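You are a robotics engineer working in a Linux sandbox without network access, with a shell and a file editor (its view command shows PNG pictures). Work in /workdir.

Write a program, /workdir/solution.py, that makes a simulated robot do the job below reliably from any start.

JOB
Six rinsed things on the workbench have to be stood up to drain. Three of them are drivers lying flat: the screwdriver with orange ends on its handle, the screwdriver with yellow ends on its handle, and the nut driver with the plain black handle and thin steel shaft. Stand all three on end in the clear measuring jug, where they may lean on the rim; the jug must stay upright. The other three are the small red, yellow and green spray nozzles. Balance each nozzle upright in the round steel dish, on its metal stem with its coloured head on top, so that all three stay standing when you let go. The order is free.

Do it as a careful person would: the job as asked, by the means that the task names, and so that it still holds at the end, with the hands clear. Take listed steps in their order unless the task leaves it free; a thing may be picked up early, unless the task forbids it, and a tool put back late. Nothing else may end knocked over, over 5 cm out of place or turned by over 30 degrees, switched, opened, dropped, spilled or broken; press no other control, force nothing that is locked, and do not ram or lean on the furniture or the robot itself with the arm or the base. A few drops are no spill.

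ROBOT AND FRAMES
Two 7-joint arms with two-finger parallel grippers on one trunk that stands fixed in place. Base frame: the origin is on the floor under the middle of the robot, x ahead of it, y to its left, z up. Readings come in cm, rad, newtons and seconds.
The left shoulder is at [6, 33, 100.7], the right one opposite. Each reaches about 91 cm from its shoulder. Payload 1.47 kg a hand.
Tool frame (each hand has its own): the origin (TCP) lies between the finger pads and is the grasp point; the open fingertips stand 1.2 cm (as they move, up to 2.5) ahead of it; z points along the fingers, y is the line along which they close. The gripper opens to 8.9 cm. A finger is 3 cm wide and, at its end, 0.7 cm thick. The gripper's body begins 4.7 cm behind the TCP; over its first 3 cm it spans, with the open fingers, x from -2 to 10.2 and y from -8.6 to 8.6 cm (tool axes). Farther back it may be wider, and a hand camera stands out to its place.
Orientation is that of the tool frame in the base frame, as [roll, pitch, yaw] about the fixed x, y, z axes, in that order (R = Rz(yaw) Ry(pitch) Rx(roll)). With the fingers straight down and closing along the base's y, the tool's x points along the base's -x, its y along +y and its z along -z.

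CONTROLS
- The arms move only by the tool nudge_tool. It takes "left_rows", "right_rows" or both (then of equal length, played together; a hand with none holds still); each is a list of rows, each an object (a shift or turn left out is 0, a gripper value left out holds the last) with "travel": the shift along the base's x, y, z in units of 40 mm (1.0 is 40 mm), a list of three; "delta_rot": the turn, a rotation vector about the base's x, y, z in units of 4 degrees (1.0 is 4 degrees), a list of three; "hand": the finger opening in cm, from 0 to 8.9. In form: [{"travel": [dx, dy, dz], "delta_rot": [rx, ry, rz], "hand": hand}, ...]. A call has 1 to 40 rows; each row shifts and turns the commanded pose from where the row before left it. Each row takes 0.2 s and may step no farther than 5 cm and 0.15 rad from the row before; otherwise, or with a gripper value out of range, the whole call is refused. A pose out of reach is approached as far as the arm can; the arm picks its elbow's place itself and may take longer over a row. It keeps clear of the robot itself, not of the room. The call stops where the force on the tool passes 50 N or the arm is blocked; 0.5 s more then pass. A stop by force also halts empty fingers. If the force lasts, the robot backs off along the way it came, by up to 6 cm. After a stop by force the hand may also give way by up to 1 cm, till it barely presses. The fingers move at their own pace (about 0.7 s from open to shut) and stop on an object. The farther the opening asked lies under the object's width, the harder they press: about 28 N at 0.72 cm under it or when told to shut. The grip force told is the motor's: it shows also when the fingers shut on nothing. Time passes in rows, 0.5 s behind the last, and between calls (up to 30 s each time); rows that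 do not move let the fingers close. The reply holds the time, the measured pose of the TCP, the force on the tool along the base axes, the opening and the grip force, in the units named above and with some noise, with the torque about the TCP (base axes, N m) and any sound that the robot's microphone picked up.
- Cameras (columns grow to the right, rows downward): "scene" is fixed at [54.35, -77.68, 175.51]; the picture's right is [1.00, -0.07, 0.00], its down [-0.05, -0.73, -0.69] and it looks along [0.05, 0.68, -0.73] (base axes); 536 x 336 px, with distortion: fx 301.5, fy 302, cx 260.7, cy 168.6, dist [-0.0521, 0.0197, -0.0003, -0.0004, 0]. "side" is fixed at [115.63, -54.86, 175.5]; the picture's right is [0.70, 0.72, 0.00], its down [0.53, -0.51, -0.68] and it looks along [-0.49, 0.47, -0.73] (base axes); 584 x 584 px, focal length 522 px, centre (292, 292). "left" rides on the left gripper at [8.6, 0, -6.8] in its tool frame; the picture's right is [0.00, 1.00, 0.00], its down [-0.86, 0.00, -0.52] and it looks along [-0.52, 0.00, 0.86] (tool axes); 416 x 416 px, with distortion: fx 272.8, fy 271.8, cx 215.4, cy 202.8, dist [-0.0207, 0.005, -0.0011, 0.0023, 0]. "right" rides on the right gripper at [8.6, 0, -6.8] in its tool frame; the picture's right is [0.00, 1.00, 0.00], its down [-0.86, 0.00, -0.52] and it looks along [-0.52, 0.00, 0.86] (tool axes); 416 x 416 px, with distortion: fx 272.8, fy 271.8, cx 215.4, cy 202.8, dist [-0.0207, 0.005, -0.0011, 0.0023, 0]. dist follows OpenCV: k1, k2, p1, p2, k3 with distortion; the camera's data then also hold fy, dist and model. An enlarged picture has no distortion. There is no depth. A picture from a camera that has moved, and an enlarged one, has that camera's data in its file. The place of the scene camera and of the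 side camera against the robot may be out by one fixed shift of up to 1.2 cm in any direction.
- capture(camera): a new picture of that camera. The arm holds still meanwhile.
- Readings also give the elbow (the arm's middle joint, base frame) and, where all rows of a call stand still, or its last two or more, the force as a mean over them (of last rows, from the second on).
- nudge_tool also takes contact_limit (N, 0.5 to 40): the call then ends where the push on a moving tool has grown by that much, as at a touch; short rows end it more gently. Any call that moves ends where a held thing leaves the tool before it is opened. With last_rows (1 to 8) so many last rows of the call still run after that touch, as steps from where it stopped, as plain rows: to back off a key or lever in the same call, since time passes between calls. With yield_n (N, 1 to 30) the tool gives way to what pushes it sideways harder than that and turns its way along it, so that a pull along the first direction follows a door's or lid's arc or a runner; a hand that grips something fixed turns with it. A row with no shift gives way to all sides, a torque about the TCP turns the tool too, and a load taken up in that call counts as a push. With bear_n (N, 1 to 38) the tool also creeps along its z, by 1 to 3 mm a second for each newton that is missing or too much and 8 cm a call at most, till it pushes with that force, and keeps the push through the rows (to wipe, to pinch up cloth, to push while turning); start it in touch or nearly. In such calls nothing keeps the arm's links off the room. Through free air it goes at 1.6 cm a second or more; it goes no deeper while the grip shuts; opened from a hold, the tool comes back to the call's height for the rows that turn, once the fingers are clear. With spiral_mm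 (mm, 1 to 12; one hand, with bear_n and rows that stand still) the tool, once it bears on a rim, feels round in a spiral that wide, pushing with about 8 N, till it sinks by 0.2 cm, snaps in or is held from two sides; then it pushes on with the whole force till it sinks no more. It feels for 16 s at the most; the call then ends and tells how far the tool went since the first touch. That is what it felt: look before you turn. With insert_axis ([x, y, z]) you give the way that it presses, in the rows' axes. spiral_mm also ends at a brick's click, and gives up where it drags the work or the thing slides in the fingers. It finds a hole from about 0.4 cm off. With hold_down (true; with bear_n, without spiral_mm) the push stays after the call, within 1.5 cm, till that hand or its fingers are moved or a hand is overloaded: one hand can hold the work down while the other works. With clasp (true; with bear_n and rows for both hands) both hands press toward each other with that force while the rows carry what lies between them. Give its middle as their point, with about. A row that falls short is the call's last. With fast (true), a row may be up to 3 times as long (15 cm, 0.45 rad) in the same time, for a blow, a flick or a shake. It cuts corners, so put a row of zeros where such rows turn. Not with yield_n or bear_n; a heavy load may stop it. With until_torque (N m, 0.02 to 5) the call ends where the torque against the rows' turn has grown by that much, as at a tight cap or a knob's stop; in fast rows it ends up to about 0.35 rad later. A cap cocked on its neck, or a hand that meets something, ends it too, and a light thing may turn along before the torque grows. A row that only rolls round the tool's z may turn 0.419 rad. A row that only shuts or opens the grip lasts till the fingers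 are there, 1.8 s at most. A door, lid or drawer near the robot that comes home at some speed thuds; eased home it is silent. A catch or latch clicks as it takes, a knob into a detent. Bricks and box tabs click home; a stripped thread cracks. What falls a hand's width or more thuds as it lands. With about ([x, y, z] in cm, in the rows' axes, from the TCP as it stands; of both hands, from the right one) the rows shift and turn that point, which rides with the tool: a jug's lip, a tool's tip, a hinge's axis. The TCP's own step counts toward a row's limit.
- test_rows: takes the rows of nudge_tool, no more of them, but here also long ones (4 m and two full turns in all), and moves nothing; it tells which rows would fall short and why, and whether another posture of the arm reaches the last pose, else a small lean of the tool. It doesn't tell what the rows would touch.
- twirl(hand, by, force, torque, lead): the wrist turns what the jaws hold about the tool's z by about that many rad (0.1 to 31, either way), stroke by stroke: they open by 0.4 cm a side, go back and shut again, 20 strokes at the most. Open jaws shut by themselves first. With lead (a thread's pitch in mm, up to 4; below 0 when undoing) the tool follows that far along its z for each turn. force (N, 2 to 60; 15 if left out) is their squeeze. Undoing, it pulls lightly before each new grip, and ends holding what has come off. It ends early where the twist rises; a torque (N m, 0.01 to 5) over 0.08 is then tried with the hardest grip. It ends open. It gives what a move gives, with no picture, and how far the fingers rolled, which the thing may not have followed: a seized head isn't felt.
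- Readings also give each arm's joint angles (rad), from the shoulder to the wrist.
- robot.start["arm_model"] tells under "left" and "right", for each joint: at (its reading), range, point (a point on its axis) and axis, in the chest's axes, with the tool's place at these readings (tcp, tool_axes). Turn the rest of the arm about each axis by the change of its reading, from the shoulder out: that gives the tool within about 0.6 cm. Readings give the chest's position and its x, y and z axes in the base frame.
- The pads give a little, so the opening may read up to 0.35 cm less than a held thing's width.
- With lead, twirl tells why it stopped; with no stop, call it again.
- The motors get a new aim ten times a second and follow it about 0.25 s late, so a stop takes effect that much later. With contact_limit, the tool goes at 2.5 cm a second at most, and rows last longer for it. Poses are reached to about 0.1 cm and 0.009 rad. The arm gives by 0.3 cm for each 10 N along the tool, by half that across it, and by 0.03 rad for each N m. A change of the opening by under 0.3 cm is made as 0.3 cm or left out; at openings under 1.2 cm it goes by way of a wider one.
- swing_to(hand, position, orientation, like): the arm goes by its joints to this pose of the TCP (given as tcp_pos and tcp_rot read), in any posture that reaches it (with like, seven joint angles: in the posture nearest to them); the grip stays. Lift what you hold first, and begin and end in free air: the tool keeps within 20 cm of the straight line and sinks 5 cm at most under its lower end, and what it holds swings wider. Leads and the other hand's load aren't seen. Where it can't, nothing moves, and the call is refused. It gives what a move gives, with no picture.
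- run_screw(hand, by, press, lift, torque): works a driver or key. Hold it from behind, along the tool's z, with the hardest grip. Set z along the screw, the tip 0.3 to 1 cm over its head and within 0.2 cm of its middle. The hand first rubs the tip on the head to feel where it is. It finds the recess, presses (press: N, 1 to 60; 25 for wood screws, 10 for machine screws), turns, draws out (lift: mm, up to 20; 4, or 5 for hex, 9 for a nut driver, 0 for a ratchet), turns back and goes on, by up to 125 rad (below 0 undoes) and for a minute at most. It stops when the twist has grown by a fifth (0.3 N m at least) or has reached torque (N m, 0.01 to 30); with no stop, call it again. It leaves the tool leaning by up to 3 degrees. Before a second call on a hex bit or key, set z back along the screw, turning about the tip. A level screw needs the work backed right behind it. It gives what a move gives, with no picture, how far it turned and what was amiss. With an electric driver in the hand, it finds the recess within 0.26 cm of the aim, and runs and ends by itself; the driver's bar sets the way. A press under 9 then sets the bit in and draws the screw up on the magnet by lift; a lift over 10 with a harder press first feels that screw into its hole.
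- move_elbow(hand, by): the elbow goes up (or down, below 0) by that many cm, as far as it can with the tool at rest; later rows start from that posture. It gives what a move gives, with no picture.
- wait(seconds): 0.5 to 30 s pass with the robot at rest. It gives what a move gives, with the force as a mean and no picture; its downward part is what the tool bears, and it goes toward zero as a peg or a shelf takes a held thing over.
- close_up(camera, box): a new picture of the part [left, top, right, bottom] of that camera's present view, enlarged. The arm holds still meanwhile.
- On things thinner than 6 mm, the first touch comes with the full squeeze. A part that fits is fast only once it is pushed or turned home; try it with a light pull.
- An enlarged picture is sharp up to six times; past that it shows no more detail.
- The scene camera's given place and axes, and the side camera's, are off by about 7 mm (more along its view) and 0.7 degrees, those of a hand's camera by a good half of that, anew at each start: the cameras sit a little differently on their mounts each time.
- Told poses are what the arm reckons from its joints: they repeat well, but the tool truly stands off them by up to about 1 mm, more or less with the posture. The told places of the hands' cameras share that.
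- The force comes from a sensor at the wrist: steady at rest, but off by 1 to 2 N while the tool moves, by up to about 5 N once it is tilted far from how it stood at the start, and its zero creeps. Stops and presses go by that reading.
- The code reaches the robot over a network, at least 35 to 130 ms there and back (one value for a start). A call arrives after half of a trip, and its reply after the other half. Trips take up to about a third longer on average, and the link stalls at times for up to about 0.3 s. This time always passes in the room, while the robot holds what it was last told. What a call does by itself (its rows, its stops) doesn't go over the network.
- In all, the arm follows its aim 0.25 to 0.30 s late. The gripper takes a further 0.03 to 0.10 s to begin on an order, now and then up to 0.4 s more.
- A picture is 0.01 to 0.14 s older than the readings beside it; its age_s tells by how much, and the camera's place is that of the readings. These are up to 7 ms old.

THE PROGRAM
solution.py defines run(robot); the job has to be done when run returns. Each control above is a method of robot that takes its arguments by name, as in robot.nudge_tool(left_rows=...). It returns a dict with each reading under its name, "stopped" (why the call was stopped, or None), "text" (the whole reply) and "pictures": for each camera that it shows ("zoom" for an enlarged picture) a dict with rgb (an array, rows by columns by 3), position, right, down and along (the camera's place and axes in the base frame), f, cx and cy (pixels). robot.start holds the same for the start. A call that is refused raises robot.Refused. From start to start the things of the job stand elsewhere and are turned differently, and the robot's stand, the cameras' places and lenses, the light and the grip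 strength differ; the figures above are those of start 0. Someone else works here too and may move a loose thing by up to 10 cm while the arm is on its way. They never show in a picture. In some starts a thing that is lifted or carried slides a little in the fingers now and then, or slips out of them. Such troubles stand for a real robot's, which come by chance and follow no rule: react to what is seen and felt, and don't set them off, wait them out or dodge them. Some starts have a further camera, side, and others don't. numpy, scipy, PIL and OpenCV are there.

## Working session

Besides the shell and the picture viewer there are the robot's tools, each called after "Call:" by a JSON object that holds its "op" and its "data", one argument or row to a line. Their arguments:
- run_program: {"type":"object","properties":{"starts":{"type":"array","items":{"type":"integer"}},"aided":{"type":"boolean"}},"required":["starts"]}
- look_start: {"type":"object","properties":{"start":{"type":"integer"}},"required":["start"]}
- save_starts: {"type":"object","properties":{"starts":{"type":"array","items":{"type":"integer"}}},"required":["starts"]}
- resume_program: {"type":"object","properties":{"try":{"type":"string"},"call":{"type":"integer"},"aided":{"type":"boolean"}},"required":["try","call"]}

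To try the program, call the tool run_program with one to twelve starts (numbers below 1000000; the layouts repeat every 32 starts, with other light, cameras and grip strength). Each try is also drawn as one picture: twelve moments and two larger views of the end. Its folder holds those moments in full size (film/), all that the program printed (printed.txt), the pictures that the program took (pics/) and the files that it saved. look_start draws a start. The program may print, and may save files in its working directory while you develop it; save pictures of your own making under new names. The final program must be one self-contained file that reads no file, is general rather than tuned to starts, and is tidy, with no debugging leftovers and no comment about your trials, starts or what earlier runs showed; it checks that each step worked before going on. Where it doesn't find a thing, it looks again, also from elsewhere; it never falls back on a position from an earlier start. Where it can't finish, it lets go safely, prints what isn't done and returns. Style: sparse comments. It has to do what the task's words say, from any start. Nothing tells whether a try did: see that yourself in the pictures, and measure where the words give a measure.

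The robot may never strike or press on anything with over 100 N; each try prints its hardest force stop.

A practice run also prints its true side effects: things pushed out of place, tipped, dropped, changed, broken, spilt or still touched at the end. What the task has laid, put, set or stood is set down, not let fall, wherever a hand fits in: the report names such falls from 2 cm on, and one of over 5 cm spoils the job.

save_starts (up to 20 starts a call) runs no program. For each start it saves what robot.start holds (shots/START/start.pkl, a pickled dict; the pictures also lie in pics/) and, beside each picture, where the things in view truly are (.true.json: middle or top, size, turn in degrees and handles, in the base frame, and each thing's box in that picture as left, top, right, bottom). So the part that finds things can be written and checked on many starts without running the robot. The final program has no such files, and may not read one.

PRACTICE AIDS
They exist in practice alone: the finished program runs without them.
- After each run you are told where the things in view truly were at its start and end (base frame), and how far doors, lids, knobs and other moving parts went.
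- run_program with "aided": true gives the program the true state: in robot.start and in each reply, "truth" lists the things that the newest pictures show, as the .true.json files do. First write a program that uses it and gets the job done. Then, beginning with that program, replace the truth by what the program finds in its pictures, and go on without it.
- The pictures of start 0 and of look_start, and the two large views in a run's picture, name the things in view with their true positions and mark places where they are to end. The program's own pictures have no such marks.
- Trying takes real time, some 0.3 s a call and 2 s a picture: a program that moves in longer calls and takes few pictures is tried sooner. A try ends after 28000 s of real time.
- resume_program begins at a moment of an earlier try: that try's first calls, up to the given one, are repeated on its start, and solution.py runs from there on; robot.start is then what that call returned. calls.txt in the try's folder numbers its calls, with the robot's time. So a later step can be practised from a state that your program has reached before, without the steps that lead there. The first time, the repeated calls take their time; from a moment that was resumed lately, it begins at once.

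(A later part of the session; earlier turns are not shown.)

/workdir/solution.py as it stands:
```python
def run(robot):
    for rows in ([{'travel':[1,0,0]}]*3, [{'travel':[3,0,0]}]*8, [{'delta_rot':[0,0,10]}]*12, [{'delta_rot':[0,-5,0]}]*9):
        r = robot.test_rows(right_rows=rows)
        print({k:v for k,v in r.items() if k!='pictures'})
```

```bash
cd /workdir; ls; ls dev; ls runs; wc -l dev/*.py; cat dev/build.py; cat /tmp/t_carry.py
```

```text
dev
m.png
pics
runs
shots
solution.py
start0
tl.py
arm.py
base0.py
build.py
data.py
devlog.py
exp1.py
exp2.py
exp3.py
find.py
held.py
job.py
kin.py
ls.py
mont.py
nz.sh
offline.py
ortho.py
plan.py
pv.py
rec.py
scene.py
sl.sh
sum.sh
survey.py
t2.py
t_kin.py
t_noz.py
view.py
003_start0
004_start0
005_start5
006_start5
007_start5
008_start5
009_start6
010_start32
010_start33
010_start34
010_start35
010_start36
010_start37
010_start38
010_start39
011_start40
011_start41
011_start42
011_start43
011_start44
011_start45
011_start46
011_start47
011_start48
011_start49
011_start50
011_start51
012_start52
013_start52
014_start52
015_start66
015_start70
015_start74
015_start76
015_start78
015_start81
015_start86
015_start88
016_start33
016_start34
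016_start36
016_start39
017_start34
017_start35
017_start36
017_start41
018_start100
018_start101
018_start103
018_start104
018_start105
018_start35
018_start96
018_start97
019_start106
019_start107
019_start108
019_start109
019_start110
019_start111
019_start112
019_start113
019_start114
019_start115
019_start116
019_start117
020_start0
   206 dev/arm.py
    53 dev/base0.py
    13 dev/build.py
    21 dev/data.py
    36 dev/devlog.py
    91 dev/exp1.py
    27 dev/exp2.py
    29 dev/exp3.py
   360 dev/find.py
    13 dev/held.py
   301 dev/job.py
   121 dev/kin.py
     3 dev/ls.py
    10 dev/mont.py
    55 dev/offline.py
    36 dev/ortho.py
   252 dev/plan.py
    13 dev/pv.py
    28 dev/rec.py
    75 dev/scene.py
   262 dev/survey.py
    16 dev/t2.py
    23 dev/t_kin.py
    34 dev/t_noz.py
   109 dev/view.py
  2187 total
import re, sys
parts = []
for m in ['kin', 'view', 'find', 'scene', 'arm', 'plan', 'survey', 'job']:
    s = open(f'/workdir/dev/{m}.py').read()
    parts.append((s.split('# ---\n', 1)[1] if m != 'kin' else s).strip('\n'))
src = '\n\n\n'.join(parts) + '\n'
if 'final' in sys.argv:
    src = ''.join(l for l in src.splitlines(True) if not l.rstrip().endswith('# dev'))
else:
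    src += '\n\n' + open('/workdir/dev/devlog.py').read()
    for extra in sys.argv[1:]: src += '\n\n' + open(extra).read()
open('/workdir/solution.py', 'w').write(src)
compile(src, 'solution.py', 'exec'); print(len(src.splitlines()), 'lines')
import sys; sys.path.insert(0,'/workdir/dev')
from offline import *
class Rb:
    Refused=KeyError
    def test_rows(s,**k): return {'text':'ok'}
def put(a,q):
    p,R=a.forward(q)[:2]; a.readings[a.name+'_tcp_pos']=p; a.readings[a.name+'_tcp_rot']=Rotation.from_matrix(R).as_euler('xyz'); a.readings[a.name+'_joint angles']=q
for s in map(int,sys.argv[1:]):
    J=load(s); sc=J.scene; out=[]
    for name in [*J.order(list(DRIVERS))[1],*NOZZLES]:
        pl=J.plan(name,HARD)
        if not pl: out.append(name[:3]+' none'); sc.things.pop(name); continue
        c,a,g,pk,goal=pl; w=J.other(a); a.robot=Rb()
        put(w,w.home); away=4*UP
        if name in DRIVERS:
            busy=np.concatenate([a.body(q,a.balls()) for q in np.linspace(pk.q,goal.q,5)])
            q=watch_goal(sc,w,np.r_[busy,carried(a.balls(),goal.p,goal.R)],goal.R)
            if q is not None: put(w,q)
            p=goal.p+goal.away; aside=unit(np.cross(UP,p-w.pose()[0])); aside*=5*np.sign(aside@(a.shoulder-p)); away=goal.away+aside
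        put(a,a.solve(g.p,g.R,pk.q)); a.load=name; a.held=in_tool(sc.things.pop(name),g.p,g.R); a.opening=3.36 if name in DRIVERS else 2.12
        t0=time.time(); P=a.low_paths(sc,goal.p+away,goal.R,goal.q)
        k=next((k for k,(pt,tu,pa) in enumerate(P) if a.can_follow(sc,list(zip(pt,tu.as_matrix()))[1:],w)),None)
        if k is None: out.append('%s FAIL/%d'%(name[:3],len(P)))
        else:
            pt,tu,pa=P[k]; ts=np.linspace(0,pa[-1],120); pp=np.array([np.interp(ts,pa,x) for x in pt.T]).T
            gap=sc.gap(carried(a.balls(),pp,Slerp(pa,tu)(ts).as_matrix()))
            out.append('%s %d n%d z%.0f/%.0f g%.1f'%(name[:3],k,pa[-1],np.median(pt[:,2])-86,pt[:,2].max()-86,gap[10:].min()))
        sc.things[name]=in_base(a.held,goal.p,goal.R); J.done.add(name); a.load=None
    print(s,' | '.join(out),'%.1fs'%(time.time()-t0),flush=True)
```

```bash
cd /workdir/dev; cat job.py
```

```text
from survey import *
# ---
HARD, TRIES = 7.5, 9


class Job(Survey):
    """Stands the things up; source is where the load came from, spans where drivers and nozzles may be laid."""

    def __init__(self, robot):
        super().__init__(robot)
        self.doubted, self.source, self.spans = {}, None, None

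    def goal(self, arm, name, held, avoid=()):
        if name in DRIVERS:
            return jug_goal(self.scene, arm, name, held, self.done.intersection(DRIVERS), avoid)
        return dish_goal(self.scene, arm, name, held, sorted(self.done.intersection(NOZZLES)))

    def plan(self, name, limit=np.inf):
        """The best (cost, arm, grip, where to take it, where to stand it), or None."""
        scene, thing = self.scene, self.scene.things[name]
        for arm in self.by_reach(thing[0]):
            plans = {}
            for grip, pick in reachable(scene, arm, standing_grips(scene, arm, name)):
                held = in_tool(thing, grip.p, grip.R)
                angle = round(np.degrees(np.arctan2(held[1][0], held[1][2])) / 4)
                if angle not in plans and pick.cost + 1 < min([limit, *(plan[0] for plan in plans.values())]):
                    goal = self.goal(arm, name, held)
                    plans[angle] = pick.cost + goal.cost if goal else np.inf, arm, grip, pick, goal
            best = min(plans.values(), key=lambda plan: plan[0], default=None)
            if best and best[0] < limit:
                return best
        return None

    def insist(self, seen, name, place):
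        """Raises Trouble if a thing isn't seen in its place, unless that place has been doubted and measured again."""
        if not seen and (name not in self.doubted or distance(self.doubted[name], place) > 0.6):
            self.doubted[name] = place
            raise Trouble(f'the {name} was not where it had been')

    def check_place(self, arm, name):
        """Looks whether the thing under the hand is still where it was measured; returns a small correction."""
        origin, axis = self.scene.things[name]
        view = arm.look()
        if name in DRIVERS:
            pose, quality = find_drivers(view, self.scene.bench, [name], np.r_[origin[:2], bearing(axis)])[name]
            shift = level(pose - origin)
            note('shift', shift, apart(pose[2], bearing(axis)), quality)  # dev
            self.insist(quality > 0.42 and abs(shift @ axis) < 1.6 and abs(np.cross(shift, axis)[2]) < 0.6, name, origin)
            return np.zeros(3)
        shifts = [level(view.eye + ray * (origin[2] - view.eye[2]) / ray[2] - origin) for _, _, ray in self.heads(view, name)]
        shift = min(shifts, key=np.linalg.norm, default=10 * UP)
        note('shift', shift)  # dev
        seen = np.linalg.norm(shift) < 0.7
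        self.insist(seen, name, origin)
        self.scene.things[name] = origin + seen * shift, axis
        return seen * shift

    def check_vessel(self, view, name):
        """Raises Trouble if the picture shows the jug or the dish in a new place."""
        known = getattr(self.scene, name)
        (best, quality), (_, fit) = (VESSELS[name][0](view, self.scene.bench, near) for near in (None, known))
        note(name, best, quality, fit)  # dev
        try:
            self.insist(quality < max(0.45, 1.4 * fit + 0.05) or not 1.3 < distance(best, known) < 13, name, known)
        except Trouble:
            self.move_vessel(name, best, True)
            raise

    def take(self, arm, name, pick, opening):
        tag('take', name, pick.p, pick.R[:, 2], 'q', pick.q)  # dev
        arm.grip(opening)
        self.go(arm, pick.q)
        p = pick.p + self.check_place(arm, name)
        if not (arm.line(p + 3.5 * UP, pick.R, touch=4) and arm.line(p, pick.R, step=0.25, touch=4)):
            if arm.pose()[0][2] > p[2] + 0.5:
                raise Trouble('the fingers met something on the way down')
            arm.line(arm.pose()[0] + 0.2 * UP)
        arm.grip(0)
        arm.rest()
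        arm.opening = float(arm.reading('grip_width'))
        self.done.discard(name)
        if not (2.3 if name in DRIVERS else 0.6) < arm.opening < 3.8:
            arm.grip(opening)
            raise Trouble('the grip missed')
        arm.load, arm.held = name, in_tool(self.scene.things.pop(name), *arm.pose())
        note('expect', dev_centre(name, arm.held), arm.held[1])  # dev
        self.source = pick._replace(p=arm.pose()[0])

    def carry(self, arm, goal, away):
        arm.carry(self.scene, goal.p + away, goal.R, goal.q, self.other(arm))

    def set_down(self, arm, goal, early, late):
        """Lowers the load till it touches; True if that is between early above and late below the goal."""
        if not arm.line(goal.p + goal.away * early / goal.away[2], goal.R, step=0.35, touch=2.5):
            return False
        arm.rest()
        touched = not arm.line(goal.p - late * UP, goal.R, step=0.055, touch=1.6)
        arm.rest()
        note('touch', touched, arm.pose()[0] - goal.p)  # dev
        return touched

    def let_go(self, arm):
        name = arm.load
        self.scene.things[name] = in_base(arm.held, *arm.pose())
        self.hints[name] = self.scene.things[name][0]
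        arm.grip(arm.opening + (1.3 if name in DRIVERS else 1.0))
        arm.rest()

    def lay_down(self, arm, goal):
        self.carry(arm, goal, 2 * UP)
        self.set_down(arm, goal, 1.2, 0.8)
        self.let_go(arm)
        arm.line(arm.pose()[0] + 7 * UP, step=1.0)

    def turn_round(self, name):
        """Puts a thing down anew, so that it is easier to take."""
        tag('turn', name)  # dev
        scene, thing = self.scene, self.scene.things[name]
        for planner, arm in itertools.product((standing_move, turning_move), self.by_reach(thing[0])):
            move = planner(scene, arm, name, self.spans[name in NOZZLES])
            if move:
                grip, pick, goal = move
                note('turn plan', planner.__name__, goal.p, goal.R[:, 2])  # dev
                self.park(self.other(arm))
                self.take(arm, name, pick, grip.opening)
                self.lay_down(arm, goal)
                return True
        return False

    def make_room(self, name):
        """Moves a neighbour out of the way of a thing that cannot be taken."""
        scene = self.scene
        gaps = {other: spacing(scene.balls(name), scene.balls(other)) for other in scene.things
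                if other != name and not (other in DRIVERS and other in self.done)}
        return not self.plan(name) and any(self.turn_round(other) for other in sorted(gaps, key=gaps.get) if gaps[other] < 3.5)

    def see_held(self, arm, watcher, goal):
        """Brings the driver over the jug, measures how it sits in the fingers and checks the jug's place."""
        p, views, poses = goal.p + goal.away, [], []
        aside = unit(np.cross(UP, p - watcher.pose()[0]))
        aside *= 5 * np.sign(aside @ (arm.shoulder - p))
        self.carry(arm, goal, goal.away + aside * (arm.solve(p + aside, goal.R, goal.q) is not None))
        for point in (p + aside, p):
            arm.line(point, goal.R, step=1.5)
            arm.rest()
            views.append(watcher.look())
            poses.append(arm.pose())
            dev_held(arm, poses[-1])  # dev
        held, quality = fit_held(views, poses, arm.load, arm.held)
        note('held', dev_centre(arm.load, held), held[1], 'was', arm.held[1], quality)  # dev
        if quality > 0.3:
            arm.held = held
        self.check_vessel(views[1], 'jug')

    def stand_driver(self, name, arm, grip, pick, goal):
        watcher, avoid = self.other(arm), []
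        busy = np.concatenate([arm.body(q, arm.balls()) for q in np.linspace(pick.q, goal.q, 5)])
        watch = watch_goal(self.scene, watcher, np.r_[busy, carried(arm.balls(), goal.p, goal.R)], goal.R)
        self.park(watcher)
        arm.grip(grip.opening)
        self.go(arm, pick.q)
        if watch is not None:
            watcher.grip(OPEN)
            self.go(watcher, watch)
        self.take(arm, name, pick, grip.opening)
        if watch is None:
            self.carry(arm, goal, goal.away)
        else:
            self.check_vessel(watcher.look(), 'jug')
        for _ in range(3):
            tag('carry', name, goal.cost, goal.R[:, 2], goal.q)  # dev
            if watch is not None:
                self.see_held(arm, watcher, goal)
            goal = self.goal(arm, name, arm.held, avoid)
            if goal is None:
                raise Trouble('it does not fit in as it is held')
            self.go(arm, goal.q)
            if self.set_down(arm, goal, 1.0, 1.8):
                break
            arm.line(goal.p + goal.away, goal.R, step=1.0)
            avoid.append(bearing(goal.away))
        else:
            raise Trouble('it did not reach the bottom of the jug')
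        self.let_go(arm)
        self.done.add(name)
        p = arm.pose()[0] + UP
        arm.line(p - 2 * goal.R[:, 2], step=0.6)
        arm.line(p - 6 * goal.R[:, 2], step=1.0)
        arm.line(p - 8 * goal.R[:, 2] + 8 * UP)

    def stand_nozzle(self, name, arm, grip, pick, goal):
        self.park(self.other(arm))
        self.take(arm, name, pick, grip.opening)
        if abs(arm.opening - 2 * HEAD_RADIUS) > 0.3:
            raise Trouble('it sits askew in the fingers')
        tag('carry', name, goal.cost, goal.R[:, 2], goal.q)  # dev
        self.carry(arm, goal, 4 * UP)
        self.check_vessel(arm.look(), 'dish')
        if not self.set_down(arm, goal, 1.2, 0.8):
            raise Trouble('it did not reach the bottom of the dish')
        self.let_go(arm)
        self.done.add(name)
        arm.line(arm.pose()[0] + 6 * UP, step=0.7)

    def stand(self, name):
        self.inspect('jug' if name in DRIVERS else 'dish')
        if name not in self.done:
            self.locate(name)
        if name in self.done:
            return
        plan = self.plan(name, HARD)
        for _ in range(4):
            if plan or not (self.turn_round(name) or self.make_room(name)):
                break
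            self.locate(name)
            plan = self.plan(name)
        plan = plan or self.plan(name)
        if plan is None:
            raise Trouble('there is no way to take it')
        (self.stand_driver if name in DRIVERS else self.stand_nozzle)(name, *plan[1:])

    def free_hand(self, arm):
        """Lifts the hand clear; what it holds goes back, or else down where it is."""
        top, (p, R) = self.scene.bench.top, arm.pose()
        with contextlib.suppress(Trouble):
            if arm.load and distance(p, self.source.p) + abs(p[2] - self.source.p[2]) < 0.5:
                self.let_go(arm)
            if p[2] < top + 28:
                arm.line(p + (20 if arm.load in DRIVERS and R[2] @ arm.held[1] < -0.7 else 8) * UP, step=0.8)
            if arm.load:
                self.lay_down(arm, self.source)
        with contextlib.suppress(Trouble):
            if arm.load:
                arm.line(level(arm.pose()[0]) + top * UP, step=0.25, touch=2.5)
                self.let_go(arm)
                arm.line(arm.pose()[0] + 12 * UP, step=1.0)

    def attempt(self, step, name):
        """Runs a step on a thing; returns the trouble that ended it, if any, with the hands free again."""
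        try:
            step(name)
        except Trouble as trouble:
            print(f'{name}: {trouble}')
            note('TROUBLE', name, trouble)  # dev
            for arm in self.arms:
                self.free_hand(arm)
            return trouble
        return None

    def order(self, names):
        """The cheapest order in which to stand these drivers, after its cost."""
        things, options = self.scene.things, [(0, [])] * (not names)
        for name in names:
            plan, lying = self.plan(name, HARD), things.pop(name)
            if plan:
                _, _, grip, _, goal = plan
                things[name] = in_base(in_tool(lying, grip.p, grip.R), goal.p, goal.R)
                self.done.add(name)
            cost, rest = self.order([other for other in names if other != name])
            options.append((cost + (plan[0] if plan else HARD + len(rest)), [name] + rest))
            things[name] = lying
            self.done.discard(name)
        return min(options)

    def span(self, vessel):
        """The stretch of the bench that a vessel and its things take up."""
        scene = self.scene
        points = [scene.balls(name)[:, :3] for name in VESSELS[vessel][2] if name in scene.things]
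        across = np.vstack([*points, self.hints.get(vessel, np.zeros(3))]) @ scene.bench.across
        return across.min() - 2, across.max() - 2

    def work(self):
        self.prepare()
        self.spans = [self.span(vessel) for vessel in VESSELS]
        seen = [name for name in DRIVERS if name in self.scene.things and self.scene.jug is not None]
        tries = dict.fromkeys([*self.order(seen)[1], *DRIVERS, *NOZZLES], 0)
        note('order', list(tries))  # dev

        def left():
            return [name for name in tries if name not in self.done and tries[name] < TRIES]

        while left():
            name = min(left(), key=lambda name: tries[name] // 3)
            tries[name] += 3 if isinstance(self.attempt(self.stand, name), Lost) else 1
            for vessel in () if left() else VESSELS:
                self.attempt(self.inspect, vessel)
        tag('final')  # dev
        for arm in self.arms:
            self.park(arm)


def run(robot):
    job = Job(robot)
    try:
        job.work()
    except Trouble as trouble:
        print(f'Stopped: {trouble}')
    finally:  # dev
        dump()  # dev
    undone = [name for name in (*DRIVERS, *NOZZLES) if name not in job.done]
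    print('Not done: ' + ', '.join(undone) if undone else 'All six things stand.')
```

```bash
cd /workdir/dev; cp ../runs/019_start106/solution.py /tmp/last_good.py; python build.py; cat arm.py; cat plan.py
```

```text
1724 lines
from scene import *
# ---
OPEN, SAFE_DEPTH = 8.9, 13


class Trouble(Exception):
    """A step did not go as planned."""


class Lost(Trouble):
    """A thing was not found anywhere."""


class Refusal(Trouble):
    """The robot refused a call and did not move."""


class Arm(Kin):
    """One arm; load names what it holds, and held is that thing's (origin, axis) in the tool frame."""

    def __init__(self, robot, name, readings):
        super().__init__(robot.start, name)
        self.robot, self.name, self.readings = robot, name, readings
        self.side = 1 if name == 'left' else -1
        self.mount, self.opening = np.zeros(4), float(self.reading('grip_width'))
        self.load = self.held = None
        self.home = self.solve(np.array([44.0, 37 * self.side, 126]), tilted(0, 45))

    def reading(self, key):
        return np.array(self.readings[f'{self.name}_{key}'], float)

    def pose(self):
        return self.reading('tcp_pos'), Rotation.from_euler('xyz', self.reading('tcp_rot')).as_matrix()

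    def call(self, control, **arguments):
        try:
            reply = getattr(self.robot, control)(**arguments)
        except self.robot.Refused as refusal:
            raise Refusal(f'the robot refused: {refusal}') from None
        self.readings.update(reply)
        trace(self, control, arguments, reply)  # dev
        if self.load and self.reading('grip_width') < 0.35:
            self.load, self.opening = None, 0.0
            raise Trouble('it slipped out of the fingers')
        return reply['stopped']

    def rest(self, seconds=0.5):
        self.call('wait', seconds=seconds)

    def look(self):
        self.rest()
        reply = self.robot.capture(camera=self.name)
        keep(self, reply['pictures'][self.name], reply)  # dev
        return View(reply['pictures'][self.name], self.mount)

    def grip(self, opening):
        self.load = None
        if abs(opening - self.opening) > 0.25:
            self.call('nudge_tool', **{f'{self.name}_rows': [{'hand': float(opening)}]})
            self.opening = float(self.reading('grip_width'))

    def rows(self, poses):
        return [{'travel': list((b - a) / 4), 'delta_rot': list(np.degrees(rotvec(B @ A.T)) / 4)}
                for (a, A), (b, B) in zip([self.pose(), *poses], poses)]

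    def follow(self, poses, touch=None):
        """Takes the tool through the poses, a row for each; False if it was stopped."""
        rows, limit = self.rows(poses), {} if touch is None else {'contact_limit': touch}
        return not any(self.call('nudge_tool', **{f'{self.name}_rows': rows[done:done + 40]}, **limit)
                       for done in range(0, len(rows), 40))

    def is_at(self, p, R):
        at, now = self.pose()
        return np.linalg.norm(at - p) < 0.7 and np.linalg.norm(rotvec(R @ now.T)) < 0.06

    def line(self, p, R=None, step=2.0, touch=None):
        """Moves the tool straight; True if it got there without a stop."""
        at, now = self.pose()
        R = now if R is None else R
        spin = rotvec(R @ now.T)
        count = int(max(np.linalg.norm(p - at) / step, np.linalg.norm(spin) / 0.08)) + 1
        poses = [(at + share * (p - at), cv2.Rodrigues(share * spin)[0] @ now) for share in np.arange(1, count + 1) / count]
        return self.follow(poses, touch) and self.is_at(p, R)

    def swing(self, goal):
        """Takes the tool along the path that a straight move of the joints would give."""
        start = self.reading('joint angles')
        poses = [self.forward(q)[:2] for q in np.linspace(start, goal, 21)]
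        pace = max(max(np.linalg.norm(b - a) / 4.3, np.linalg.norm(rotvec(B @ A.T)) / 0.135)
                   for (a, A), (b, B) in zip(poses, poses[1:]))
        shares = np.linspace(0, 1, int(20 * pace * (1.8 if self.load else 1)) + 3)[1:]
        shares = shares ** 2 * (3 - 2 * shares) if self.load else shares
        p, R = poses[-1]
        if not self.follow([self.forward(start + share * (goal - start))[:2] for share in shares]):
            raise Trouble('the arm was stopped on its way')
        note('   off', np.abs(self.reading('joint angles') - goal).max(), goal)  # dev
        there = self.is_at(p, R)
        if not there or np.abs(self.reading('joint angles') - goal).max() > 2.0:
            note('   SHORT', there, self.reading('joint angles'), goal)  # dev
            with contextlib.suppress(Refusal) if there else contextlib.nullcontext():
                self.call('swing_to', hand=self.name, position=list(p), like=list(goal),
                          orientation=list(Rotation.from_matrix(R).as_euler('xyz')))

    def balls(self):
        hand = hand_balls(self.opening)
        return np.r_[hand, thing_balls(self.load, *self.held)] if self.load else hand

    def body(self, q, balls):
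        """Those tool-frame balls, and more along the forearm, in the base frame."""
        p, R, points, _ = self.forward(q)
        return np.r_[carried(balls, p, R), np.c_[np.linspace(points[3], points[4], 5), np.full(5, 5.2)]]

    def travel(self, scene, goal, other):
        """Goes to the joint angles by the clearest of a few routes, keeping a load low and over the bench."""
        start, balls, bench = self.reading('joint angles'), self.balls(), scene.bench
        obstacle = other.body(other.reading('joint angles'), other.balls())

        def gaps(bodies):
            return np.minimum(scene.gap(bodies), spacing(bodies, obstacle) - 3)

        def rate(a, b):
            bodies = np.array([self.body(q, balls) for q in np.linspace(a, b, int(np.abs(b - a).max() / 0.06) + 2)])
            room, fingers = gaps(bodies), bodies[:, 0, :3]
            cost = 0.3 + np.abs(b - a).max() + np.sum(ramp(room, 5, -5) ** 2) + 100 * (room.min() < least)
            risk = 0.2 * ramp(bench.depth(fingers), 7, -3) + 0.05 * ramp(fingers[:, 2] - bench.top, 10, 60)
            return cost + risk.sum() * bool(self.load)

        def beside(q):
            p, R = self.forward(q)[:2]
            inward = np.clip(12 - bench.depth(p), -6, 6 * bool(self.load)) * bench.inward
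            shifts = [rise * UP + pull * inward for rise in (6, 13, 22) for pull in (0, 1)]
            shifts += [rise * UP + inward + way * bench.across for rise in (2, 12) for way in (13, -13)]
            options = [self.solve(p + shift, R, q) for shift in shifts]
            return [option for option in options if option is not None]

        least = min(1.0, gaps(np.array([self.body(q, balls) for q in (start, goal)])).min() - 0.3)
        best = rate(start, goal), [goal]
        if best[0] > 0.8 + np.abs(goal - start).max():
            outs = [(0, [])] + [(rate(start, q), [q]) for q in beside(start) + [self.home]]
            ins = [(0, [])] + [(rate(q, goal), [q]) for q in beside(goal)]
            for (first, out), (last, into) in itertools.product(outs, ins):
                a, b = (out or [start])[0], (into or [goal])[0]
                if first + last + np.abs(b - a).max() < best[0]:
                    best = min(best, (first + last + rate(a, b), out + into + [goal]), key=lambda route: route[0])
        note('route', len(best[1]), round(best[0], 1))  # dev
        if best[0] >= 100:
            raise Trouble('there is no clear way')
        for q in best[1]:
            self.swing(q)

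    def low_paths(self, scene, p, R, goal):
        """Paths (points, turns, pace) for the load to (p, R), as low as there is room; those safest for a slip come first."""
        bench, start, balls, (at, now) = scene.bench, self.reading('joint angles'), self.balls(), self.pose()
        middle, shares = thing_balls(self.load, *self.held)[:, :3].mean(0), np.linspace(0, 1, 25)
        line = level(np.linspace(at + now @ middle, p + R @ middle, len(shares)))
        inward = np.outer((SAFE_DEPTH - bench.depth(line)) * ramp(np.abs(shares - 0.5), 0.5, 0.3), bench.inward)
        heights, paths = bench.top + np.arange(2, 48, 1.25), []
        for pull, stretch in itertools.product((0, 0.5, 1), ((0, 1), (0.1, 0.6), (0.4, 0.9))):
            turns = np.array([self.forward(start + share * (goal - start))[1] for share in ramp(shares, *stretch)])
            points = level(line + pull * inward - turns @ middle)
            gaps = scene.gap(carried(balls, points[:, None] + np.outer(heights, UP), turns[:, None]))
            blocked = gaps < min(1.5, gaps[[0, -1], -1].min() - 0.1)
            if blocked[:, -1].any():
                continue
            needed = maximum_filter1d(np.max(blocked * heights, 1) + 2, 3)
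            needed = np.r_[at[2], np.maximum(needed, heights[0]), p[2]]
            points = np.r_[[at], points, [p]]
            points[:, 2] = np.minimum(np.maximum.accumulate(needed), np.maximum.accumulate(needed[::-1])[::-1])
            turns = Rotation.from_matrix(np.r_[[now], turns, [R]])
            steps = np.maximum(np.linalg.norm(np.diff(points, axis=0), axis=1) / 2.2, (turns[1:] * turns[:-1].inv()).magnitude() / 0.08)
            load = (points + turns.apply(middle))[1:]
            depth, bounce = bench.depth(load), 1.5 + 0.45 * (load[:, 2] - bench.top)
            risk = steps @ (np.exp(-depth / bounce) + np.exp((depth - 2 * SAFE_DEPTH) / bounce) + 0.02)
            paths.append((risk, points, turns, np.cumsum(np.r_[0, steps + 1e-3])))
        return [path[1:] for path in sorted(paths, key=lambda path: path[0])]

    def can_follow(self, scene, poses, other):
        """Whether the arm reaches all the poses in turn, clear of the scene and of the other arm."""
        q, obstacle = self.reading('joint angles'), other.body(other.reading('joint angles'), other.balls())
        for p, R in poses:
            before, q = q, self.solve(p, R, q)
            if q is None or np.abs(q - before).max() > 0.9:
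                return False
            if scene.gap(self.body(q, np.empty((0, 4)))) < 2 or spacing(self.body(q, self.balls()), obstacle) < 4:
                return False
        with contextlib.suppress(self.robot.Refused):
            return 'fall short' not in self.robot.test_rows(**{f'{self.name}_rows': self.rows(poses)})['text']
        return False

    def carry(self, scene, p, R, goal, other):
        """Takes the load to the pose (p, R), which lies near the joint angles of goal."""
        for points, turns, pace in self.low_paths(scene, p, R, goal):
            if self.can_follow(scene, list(zip(points, turns.as_matrix()))[1:], other):
                shares = np.linspace(0, 1, int(pace[-1]) + 4)[1:]
                times = pace[-1] * shares ** 2 * (3 - 2 * shares)
                path = np.array([np.interp(times, pace, part) for part in points.T]).T
                note('low path', len(path), 'top', points[:, 2].max(), 'depth', scene.bench.depth(points[12]))  # dev
                if not self.follow(list(zip(path, Slerp(pace, turns)(times.clip(0, pace[-1])).as_matrix()))):
                    raise Trouble('the arm was stopped on its way')
                break
        if not self.is_at(p, R):
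            note('HIGH PATH')  # dev
            at = self.pose()[0]
            self.line(at + np.clip(scene.bench.top + 12 - at[2], 0, 8) * UP, step=1.0)
            self.travel(scene, goal, other)
            self.line(p, R, step=1.0)
from arm import *
# ---
Grip = collections.namedtuple('Grip', 'cost p R opening')
# A pose to move to from p + away, and the joint angles there.
Goal = collections.namedtuple('Goal', 'cost p R away q')
GRIP_FROM_TIP = 17.6


def in_tool(thing, p, R):
    """A thing's place in the tool frame once the fingers have centred it."""
    return R.T @ (thing[0] - p) * [1, 0, 1], unit(R.T @ thing[1] * [1, 0, 1])


def in_base(held, p, R):
    return p + R @ held[0], R @ held[1]


def upright(held, azimuth):
    """The tool orientation that holds the thing on end, with the fingers pointing toward azimuth."""
    across = heading(azimuth + 90) * (1 if held[1][0] > 0.05 else -1)
    return np.array([-UP, across, np.cross(-UP, across)]).T @ np.array([held[1], [0, 1, 0], np.cross(held[1], [0, 1, 0])])


def clearance(scene, balls, p, R, away, skip):
    shares = np.linspace(0, 1, int(np.linalg.norm(away) / 1.8) + 2)
    return scene.gap(carried(balls, p + np.outer(shares, away), R), skip).min()


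def reach(scene, arm, p, R, away, cost=0.0):
    """The goal, if the arm can come straight to it from that far away."""
    path = [arm.solve(p, R)]
    for share in np.linspace(0, 1, int(np.linalg.norm(away) / 8.5) + 2)[1:]:
        q = None if path[-1] is None else arm.solve(p + share * away, R, path[-1])
        if q is None or np.abs(q - path[-1]).max() > 0.9:
            return None
        path.append(q)
    if scene.gap(arm.body(path[0], np.empty((0, 4)))) < 2:
        return None
    return Goal(cost + max(map(strain, path)), p, R, away, path[-1])


def best_goal(scene, arm, options, room):
    """The cheapest reachable option (cost, p, R, away); the less room an option leaves, the more it costs."""
    best = None
    for cost, p, R, away in sorted(options, key=lambda option: option[0]):
        if best and cost > best.cost - 0.3:
            break
        gap = room(p, R, away)
        cost += 4 * ramp(gap, 1.3, 0.3) ** 2
        goal = reach(scene, arm, p, R, away, cost) if gap > 0.3 and not (best and cost > best.cost) else None
        if goal and not (best and goal.cost > best.cost):
            best = goal
    return best


def clear_grips(scene, name, options):
    """Grips, best first, from options (cost, point on the tool's axis, R); the fingers reach almost to the ground."""
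    (origin, axis), balls, grips = scene.things[name], scene.balls(name), []
    lowest = scene.ground(origin) + (0.5 if axis[2] < -0.9 else 1.3 if axis[2] > 0.9 else 0.3)
    for cost, point, R in options:
        openings = 5.2, 4.4
        if name in NOZZLES:
            sides = (balls[:, :3] - point) @ R[:, 1] + [balls[:, 3], -balls[:, 3]]
            point, openings = point + R[:, 1] * (sides.min() + sides.max()) / 2, np.ptp(sides) + [2.2, 1.0, 0.4]
        for rank, opening in enumerate(openings):
            corners = np.array([(x, y * (opening / 2 + 0.75), 2.5) for x in (-1.5, 1.5) for y in (-1, 1)])
            p = point + R[:, 2] * (lowest - point[2] - (corners @ R[2]).min()) / R[2, 2]
            bite = 2.5 - ((point if name in DRIVERS or axis[2] > 0.9 else origin) - p) @ R[:, 2]
            gap = clearance(scene, hand_balls(opening), p, R, 8 * UP, [name]) if bite > 0.25 else 0
            if gap > (0.3 if name in DRIVERS else 0.12):
                grips.append(Grip(cost + 0.5 * rank ** 2 + 3 * ramp(gap, 1.15, 0.3) + 2 * ramp(bite, 0.6, 0.25), p, R, opening))
    return sorted(grips, key=lambda grip: grip.cost)


def reachable(scene, arm, grips):
    """The first dozen grips that the arm can come down on, as (grip, goal), best first."""
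    picks = ((grip, reach(scene, arm, grip.p, grip.R, 8 * UP, grip.cost)) for grip in grips)
    return sorted(itertools.islice((pick for pick in picks if pick[1]), 12), key=lambda pick: pick[1].cost)


def lying_grips(scene, name, options):
    """Grips across a lying thing from options (cost, distance behind its origin, pitch toward its foot, roll, camera side)."""
    origin, axis = scene.things[name]
    poses = []
    for cost, behind, pitch, roll, side in options:
        R = turn(unit(level(axis)), roll) @ tilted(bearing(side * axis), side * pitch)
        # A nozzle's head lies so low that only the finger's lower corner reaches it.
        corner = np.clip(2 * R[2, 0], -0.7, 0.7) * (name in NOZZLES)
        poses.append((cost + abs(roll) / 8, origin - behind * axis + corner * R[:, 0], R))
    return clear_grips(scene, name, poses)


def standing_grips(scene, arm, name):
    """Grips with which a thing can be stood up."""
    origin, axis = scene.things[name]
    if name in DRIVERS:
        options = [(abs(pitch - 17) / 14, GRIP_FROM_TIP - DRIVERS[name][1], pitch, roll, -1)
                   for pitch in (-12, -5, 3, 10, 17, 24) for roll in (0, -8, 8)]
        return lying_grips(scene, name, options)
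    if axis[2] > 0.9:
        return []
    if axis[2] > -0.9:
        options = [(abs(pitch - 24) / 10, 0, pitch, roll, -1) for pitch in (8, 13, 18, 24, 28) for roll in (0, -8, 8)]
        return lying_grips(scene, name, options)
    natural = bearing(origin - arm.shoulder)
    return clear_grips(scene, name, [(abs(swerve) / 50 + abs(tilt - 26) / 15, origin, tilted(natural + swerve, tilt))
                                     for swerve in range(-80, 81, 20) for tilt in (0, 12, 22, 31, 40)])


def jug_goal(scene, arm, name, held, standing, avoid=()):
    """Where the tool stands the held driver in the jug: foot near the middle, handle at the rim, apart from the others."""
    tip = DRIVERS[name][1]
    floor = np.r_[scene.jug[:2], scene.bench.top + JUG_FLOOR]
    natural = bearing(floor - arm.shoulder)
    taken = [bearing(scene.things[other][0] - 4 * scene.things[other][1] - floor) for other in standing]
    load, hand, opened = thing_balls(name, *held), hand_balls(3.4), hand_balls(4.8)
    options = []
    for lean, foot in itertools.product(natural + np.arange(0, 360, 15), (1.2, 2.0, 0.0, -1.5)):
        rest = JUG_RADIUS - 0.55 - handle_radius(14.1 - tip)
        tilt = turn(heading(lean + 90), np.degrees(np.arctan2(rest - foot, JUG_HEIGHT - JUG_FLOOR)))
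        away = (24.5 if standing else 17.5) * (UP + 0.14 * heading(lean))
        cost = (apart(lean, natural) / 60 * (not standing) + sum(abs(apart(lean, other) - 120) / 25 for other in taken)
                + 1.5 * abs(foot - 1.2) + sum(2 * ramp(apart(lean, other), 50, 0) for other in avoid))
        for swerve in range(-60, 61, 20):
            R = tilt @ upright(held, natural + swerve)
            options.append((cost + abs(swerve) / 50, floor + foot * heading(lean) - R @ (held[0] + tip * held[1]), R, away))

    def room(p, R, away):
        return min(clearance(scene, hand, p, R, away / 2, [name]), clearance(scene, opened, p + UP, R, -6 * R[:, 2], [name]),
                   clearance(scene, load[:-2], p, R, away, [name, 'jug']) + 0.2)

    return best_goal(scene, arm, options, room)


def dish_goal(scene, arm, name, held, standing):
    """Where the tool stands the held nozzle in the dish: at the hardest free corner of the easiest triangle."""
    middle = np.r_[scene.dish, scene.bench.top + DISH_FLOOR + HEAD_HEIGHT]
    natural = bearing(middle - arm.shoulder)
    balls = np.r_[hand_balls(3.1), thing_balls(name, *held)[:1]]
    turns = [(abs(swerve) / 80, upright(held, natural + swerve)) for swerve in range(-75, 76, 15)]

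    def corner_goal(head, later):
        def room(p, R, away):
            gaps = [spacing(carried(balls, p, R), thing_balls(name, other, -UP)) for other in later]
            return min([clearance(scene, balls, p, R, away, [name]), *gaps])

        return best_goal(scene, arm, [(cost, head - R @ held[0], R, 6 * UP) for cost, R in turns], room)

    best = np.inf, None
    for radius, phase in itertools.product((2.8, 3.5), range(0, 120, 15)):
        corners, goals = [middle + radius * heading(natural + phase + angle) for angle in (0, 120, 240)], []
        for other in standing:
            corners.pop(np.linalg.norm(corners - scene.things[other][0], axis=1).argmin())
        cost = radius - 2.8
        for head in corners:
            if cost < best[0]:
                goals.append(corner_goal(head, [other for other in corners if other is not head]))
                cost += goals[-1].cost if goals[-1] else 8
        if cost < best[0] and any(goals):
            best = cost, max(filter(None, goals), key=lambda goal: goal.cost)._replace(cost=cost / len(corners))
    return best[1]


def watch_goal(scene, arm, busy, R):
    """Joint angles from which the arm sees the jug, and a driver held over it with orientation R, from the side."""
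    best = np.inf, None
    for back, swerve, way in itertools.product((32, 38, 45, 54), range(-45, 46, 15), (1, -1)):
        azimuth, cost = bearing(way * R[:, 1]) + swerve, back / 10 + abs(swerve) / 20
        facing = tilted(azimuth, 121 - np.degrees(np.arctan2(20, back)))
        eye = np.r_[scene.jug[:2], scene.bench.top + 44] - back * heading(azimuth)
        q = arm.solve(eye - facing @ LENS, facing) if cost < best[0] else None
        if q is not None:
            body = arm.body(q, hand_balls(OPEN))
            cost += strain(q) + 1.5 * ramp(q[3], 2.2, 2.6)
            if cost < best[0] and scene.gap(body) > 3 and spacing(body, busy) > 9:
                best = cost, q
    return best[1]


def loose_grips(scene, arm, name):
    """Any grips with which a thing can be moved."""
    origin, axis = scene.things[name]
    if axis[2] > 0.9:
        natural = bearing(origin - arm.shoulder)
        return clear_grips(scene, name, [(abs(swerve) / 60 + (tilt < 45), origin + 2.8 * UP, tilted(natural + swerve, tilt))
                                         for swerve in range(-180, 180, 15) for tilt in (50, 40, 0)])
    if name in DRIVERS:
        return lying_grips(scene, name, [(abs(pitch) / 15 + (behind < 2), behind, pitch, roll, side)
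                                         for behind in (DRIVERS[name][0] - 6.3, 1.6) for pitch in (0, -10, 10, -20, 20, -30, 30)
                                         for roll in (0, -9, 9, -17, 17) for side in (1, -1) if side * pitch > -25])
    poses = []
    for skew, shift, tilt in itertools.product(range(-175, 180, 15), (0, -0.9, 0.9), (8, -8, 20, 33, 46)):
        R, off = tilted(bearing(axis) + skew, tilt), min(abs(skew), 180 - abs(skew))
        poses.append((np.interp(off, [10, 25, 65, 85], [0, 1.5, 3, 1.5]) + abs(shift) + abs(tilt) / 20, origin + shift * R[:, 0], R))
    return clear_grips(scene, name, poses)


def free_places(scene, name, span, standing=False):
    """Free places (origin, axis, yaw) where a thing could stand, or lie pointing away from the robot, nearest first."""
    bench, (origin, axis), places = scene.bench, scene.things[name], []
    height, slope = (AXIS_HEIGHT, 0) if name in DRIVERS else (HEAD_HEIGHT, 90) if standing else (LYING_HEIGHT, LYING_SLOPE)
    swerves, depths = [0] if standing else range(-100, 101, 20), range(6, 13 if name in DRIVERS else 17, 2)
    for swerve, depth, across in itertools.product(swerves, depths, np.arange(*span, 3)):
        point, yaw = bench.point(depth, across, height), bearing(bench.inward) + swerve
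        balls = thing_balls(name, point, sloping(yaw, slope))
        inside = bench.depth(balls[:, :3]).min() > 1.8 and np.abs(balls[:, :3] @ bench.across - np.mean(span)).max() < np.ptp(span) / 2
        if inside and scene.ground(point) == bench.top and scene.things_gap(balls, [name]) > 1.5:
            gap = scene.gap(balls[:7] + [0, 0, 1.5, 0], [name])
            if gap > 2.2 and scene.gap(balls + [0, 0, 1.3, 0], [name]) > 0.3:
                cost = distance(point, origin) / 12 + apart(yaw, bearing(axis)) / 150 + 2 * ramp(gap, 5, 2)
                places.append((cost + ramp(depth, 12, 6) * (name in NOZZLES), point, sloping(yaw, slope), yaw))
    return [place[1:] for place in sorted(places, key=lambda place: place[0])]


def standing_move(scene, arm, name, span):
    """A (grip, where to take it, where to put it) that stands a nozzle on a free part of the bench, or None."""
    picks = reachable(scene, arm, standing_grips(scene, arm, name))[:4] if name in NOZZLES else []
    places = [place[0] for place in free_places(scene, name, span, True)[:12]] if picks else []
    for point, (grip, pick) in itertools.product(places, picks):
        held, natural = in_tool(scene.things[name], grip.p, grip.R), bearing(point - arm.shoulder)
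        turns = [(abs(swerve) / 80, upright(held, natural + swerve)) for swerve in range(-75, 76, 15)]
        goal = best_goal(scene, arm, [(cost, point - R @ held[0], R, 7 * UP) for cost, R in turns],
                         lambda p, R, away: clearance(scene, hand_balls(3.1), p, R, away, [name]))
        if goal:
            return grip, pick, goal
    return None


def turning_move(scene, arm, name, span):
    """A (grip, where to take it, where to put it) that leaves a thing easy to stand up, or None."""
    origin, axis = scene.things[name]

    def spins(R, target, yaw):
        spin = turn(UP, yaw - bearing(axis if axis[2] < 0.9 else R[:, 0]))
        if axis[2] > 0.9:
            # A nozzle that rests on its head is tipped as far as the hand can tilt back.
            return [tilted(yaw, -25) @ R.T if R[2, 0] > 0.5 else spin]
        return [align(spin @ axis, target) @ spin] + [spin] * int(scene.ground(origin) > scene.bench.top)

    picks = reachable(scene, arm, loose_grips(scene, arm, name)) if axis[2] > -0.9 else []
    for point, target, yaw in free_places(scene, name, span)[:150] if picks else ():
        scene.things[name] = point, target
        easy = any(reach(scene, arm, grip.p + 2 * unit(level(grip.p - arm.shoulder)), grip.R, 8 * UP)
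                   for grip in standing_grips(scene, arm, name)[:3] if grip.cost < 1.5)
        scene.things[name] = origin, axis
        for grip, pick in picks if easy else ():
            for spin in spins(grip.R, target, yaw):
                p, R = point + spin @ (grip.p - origin), spin @ grip.R
                if clearance(scene, hand_balls(grip.opening), p, R, 7 * UP, [name]) > 0.3:
                    if goal := reach(scene, arm, p, R, 7 * UP):
                        return grip, pick, goal
    return None
```

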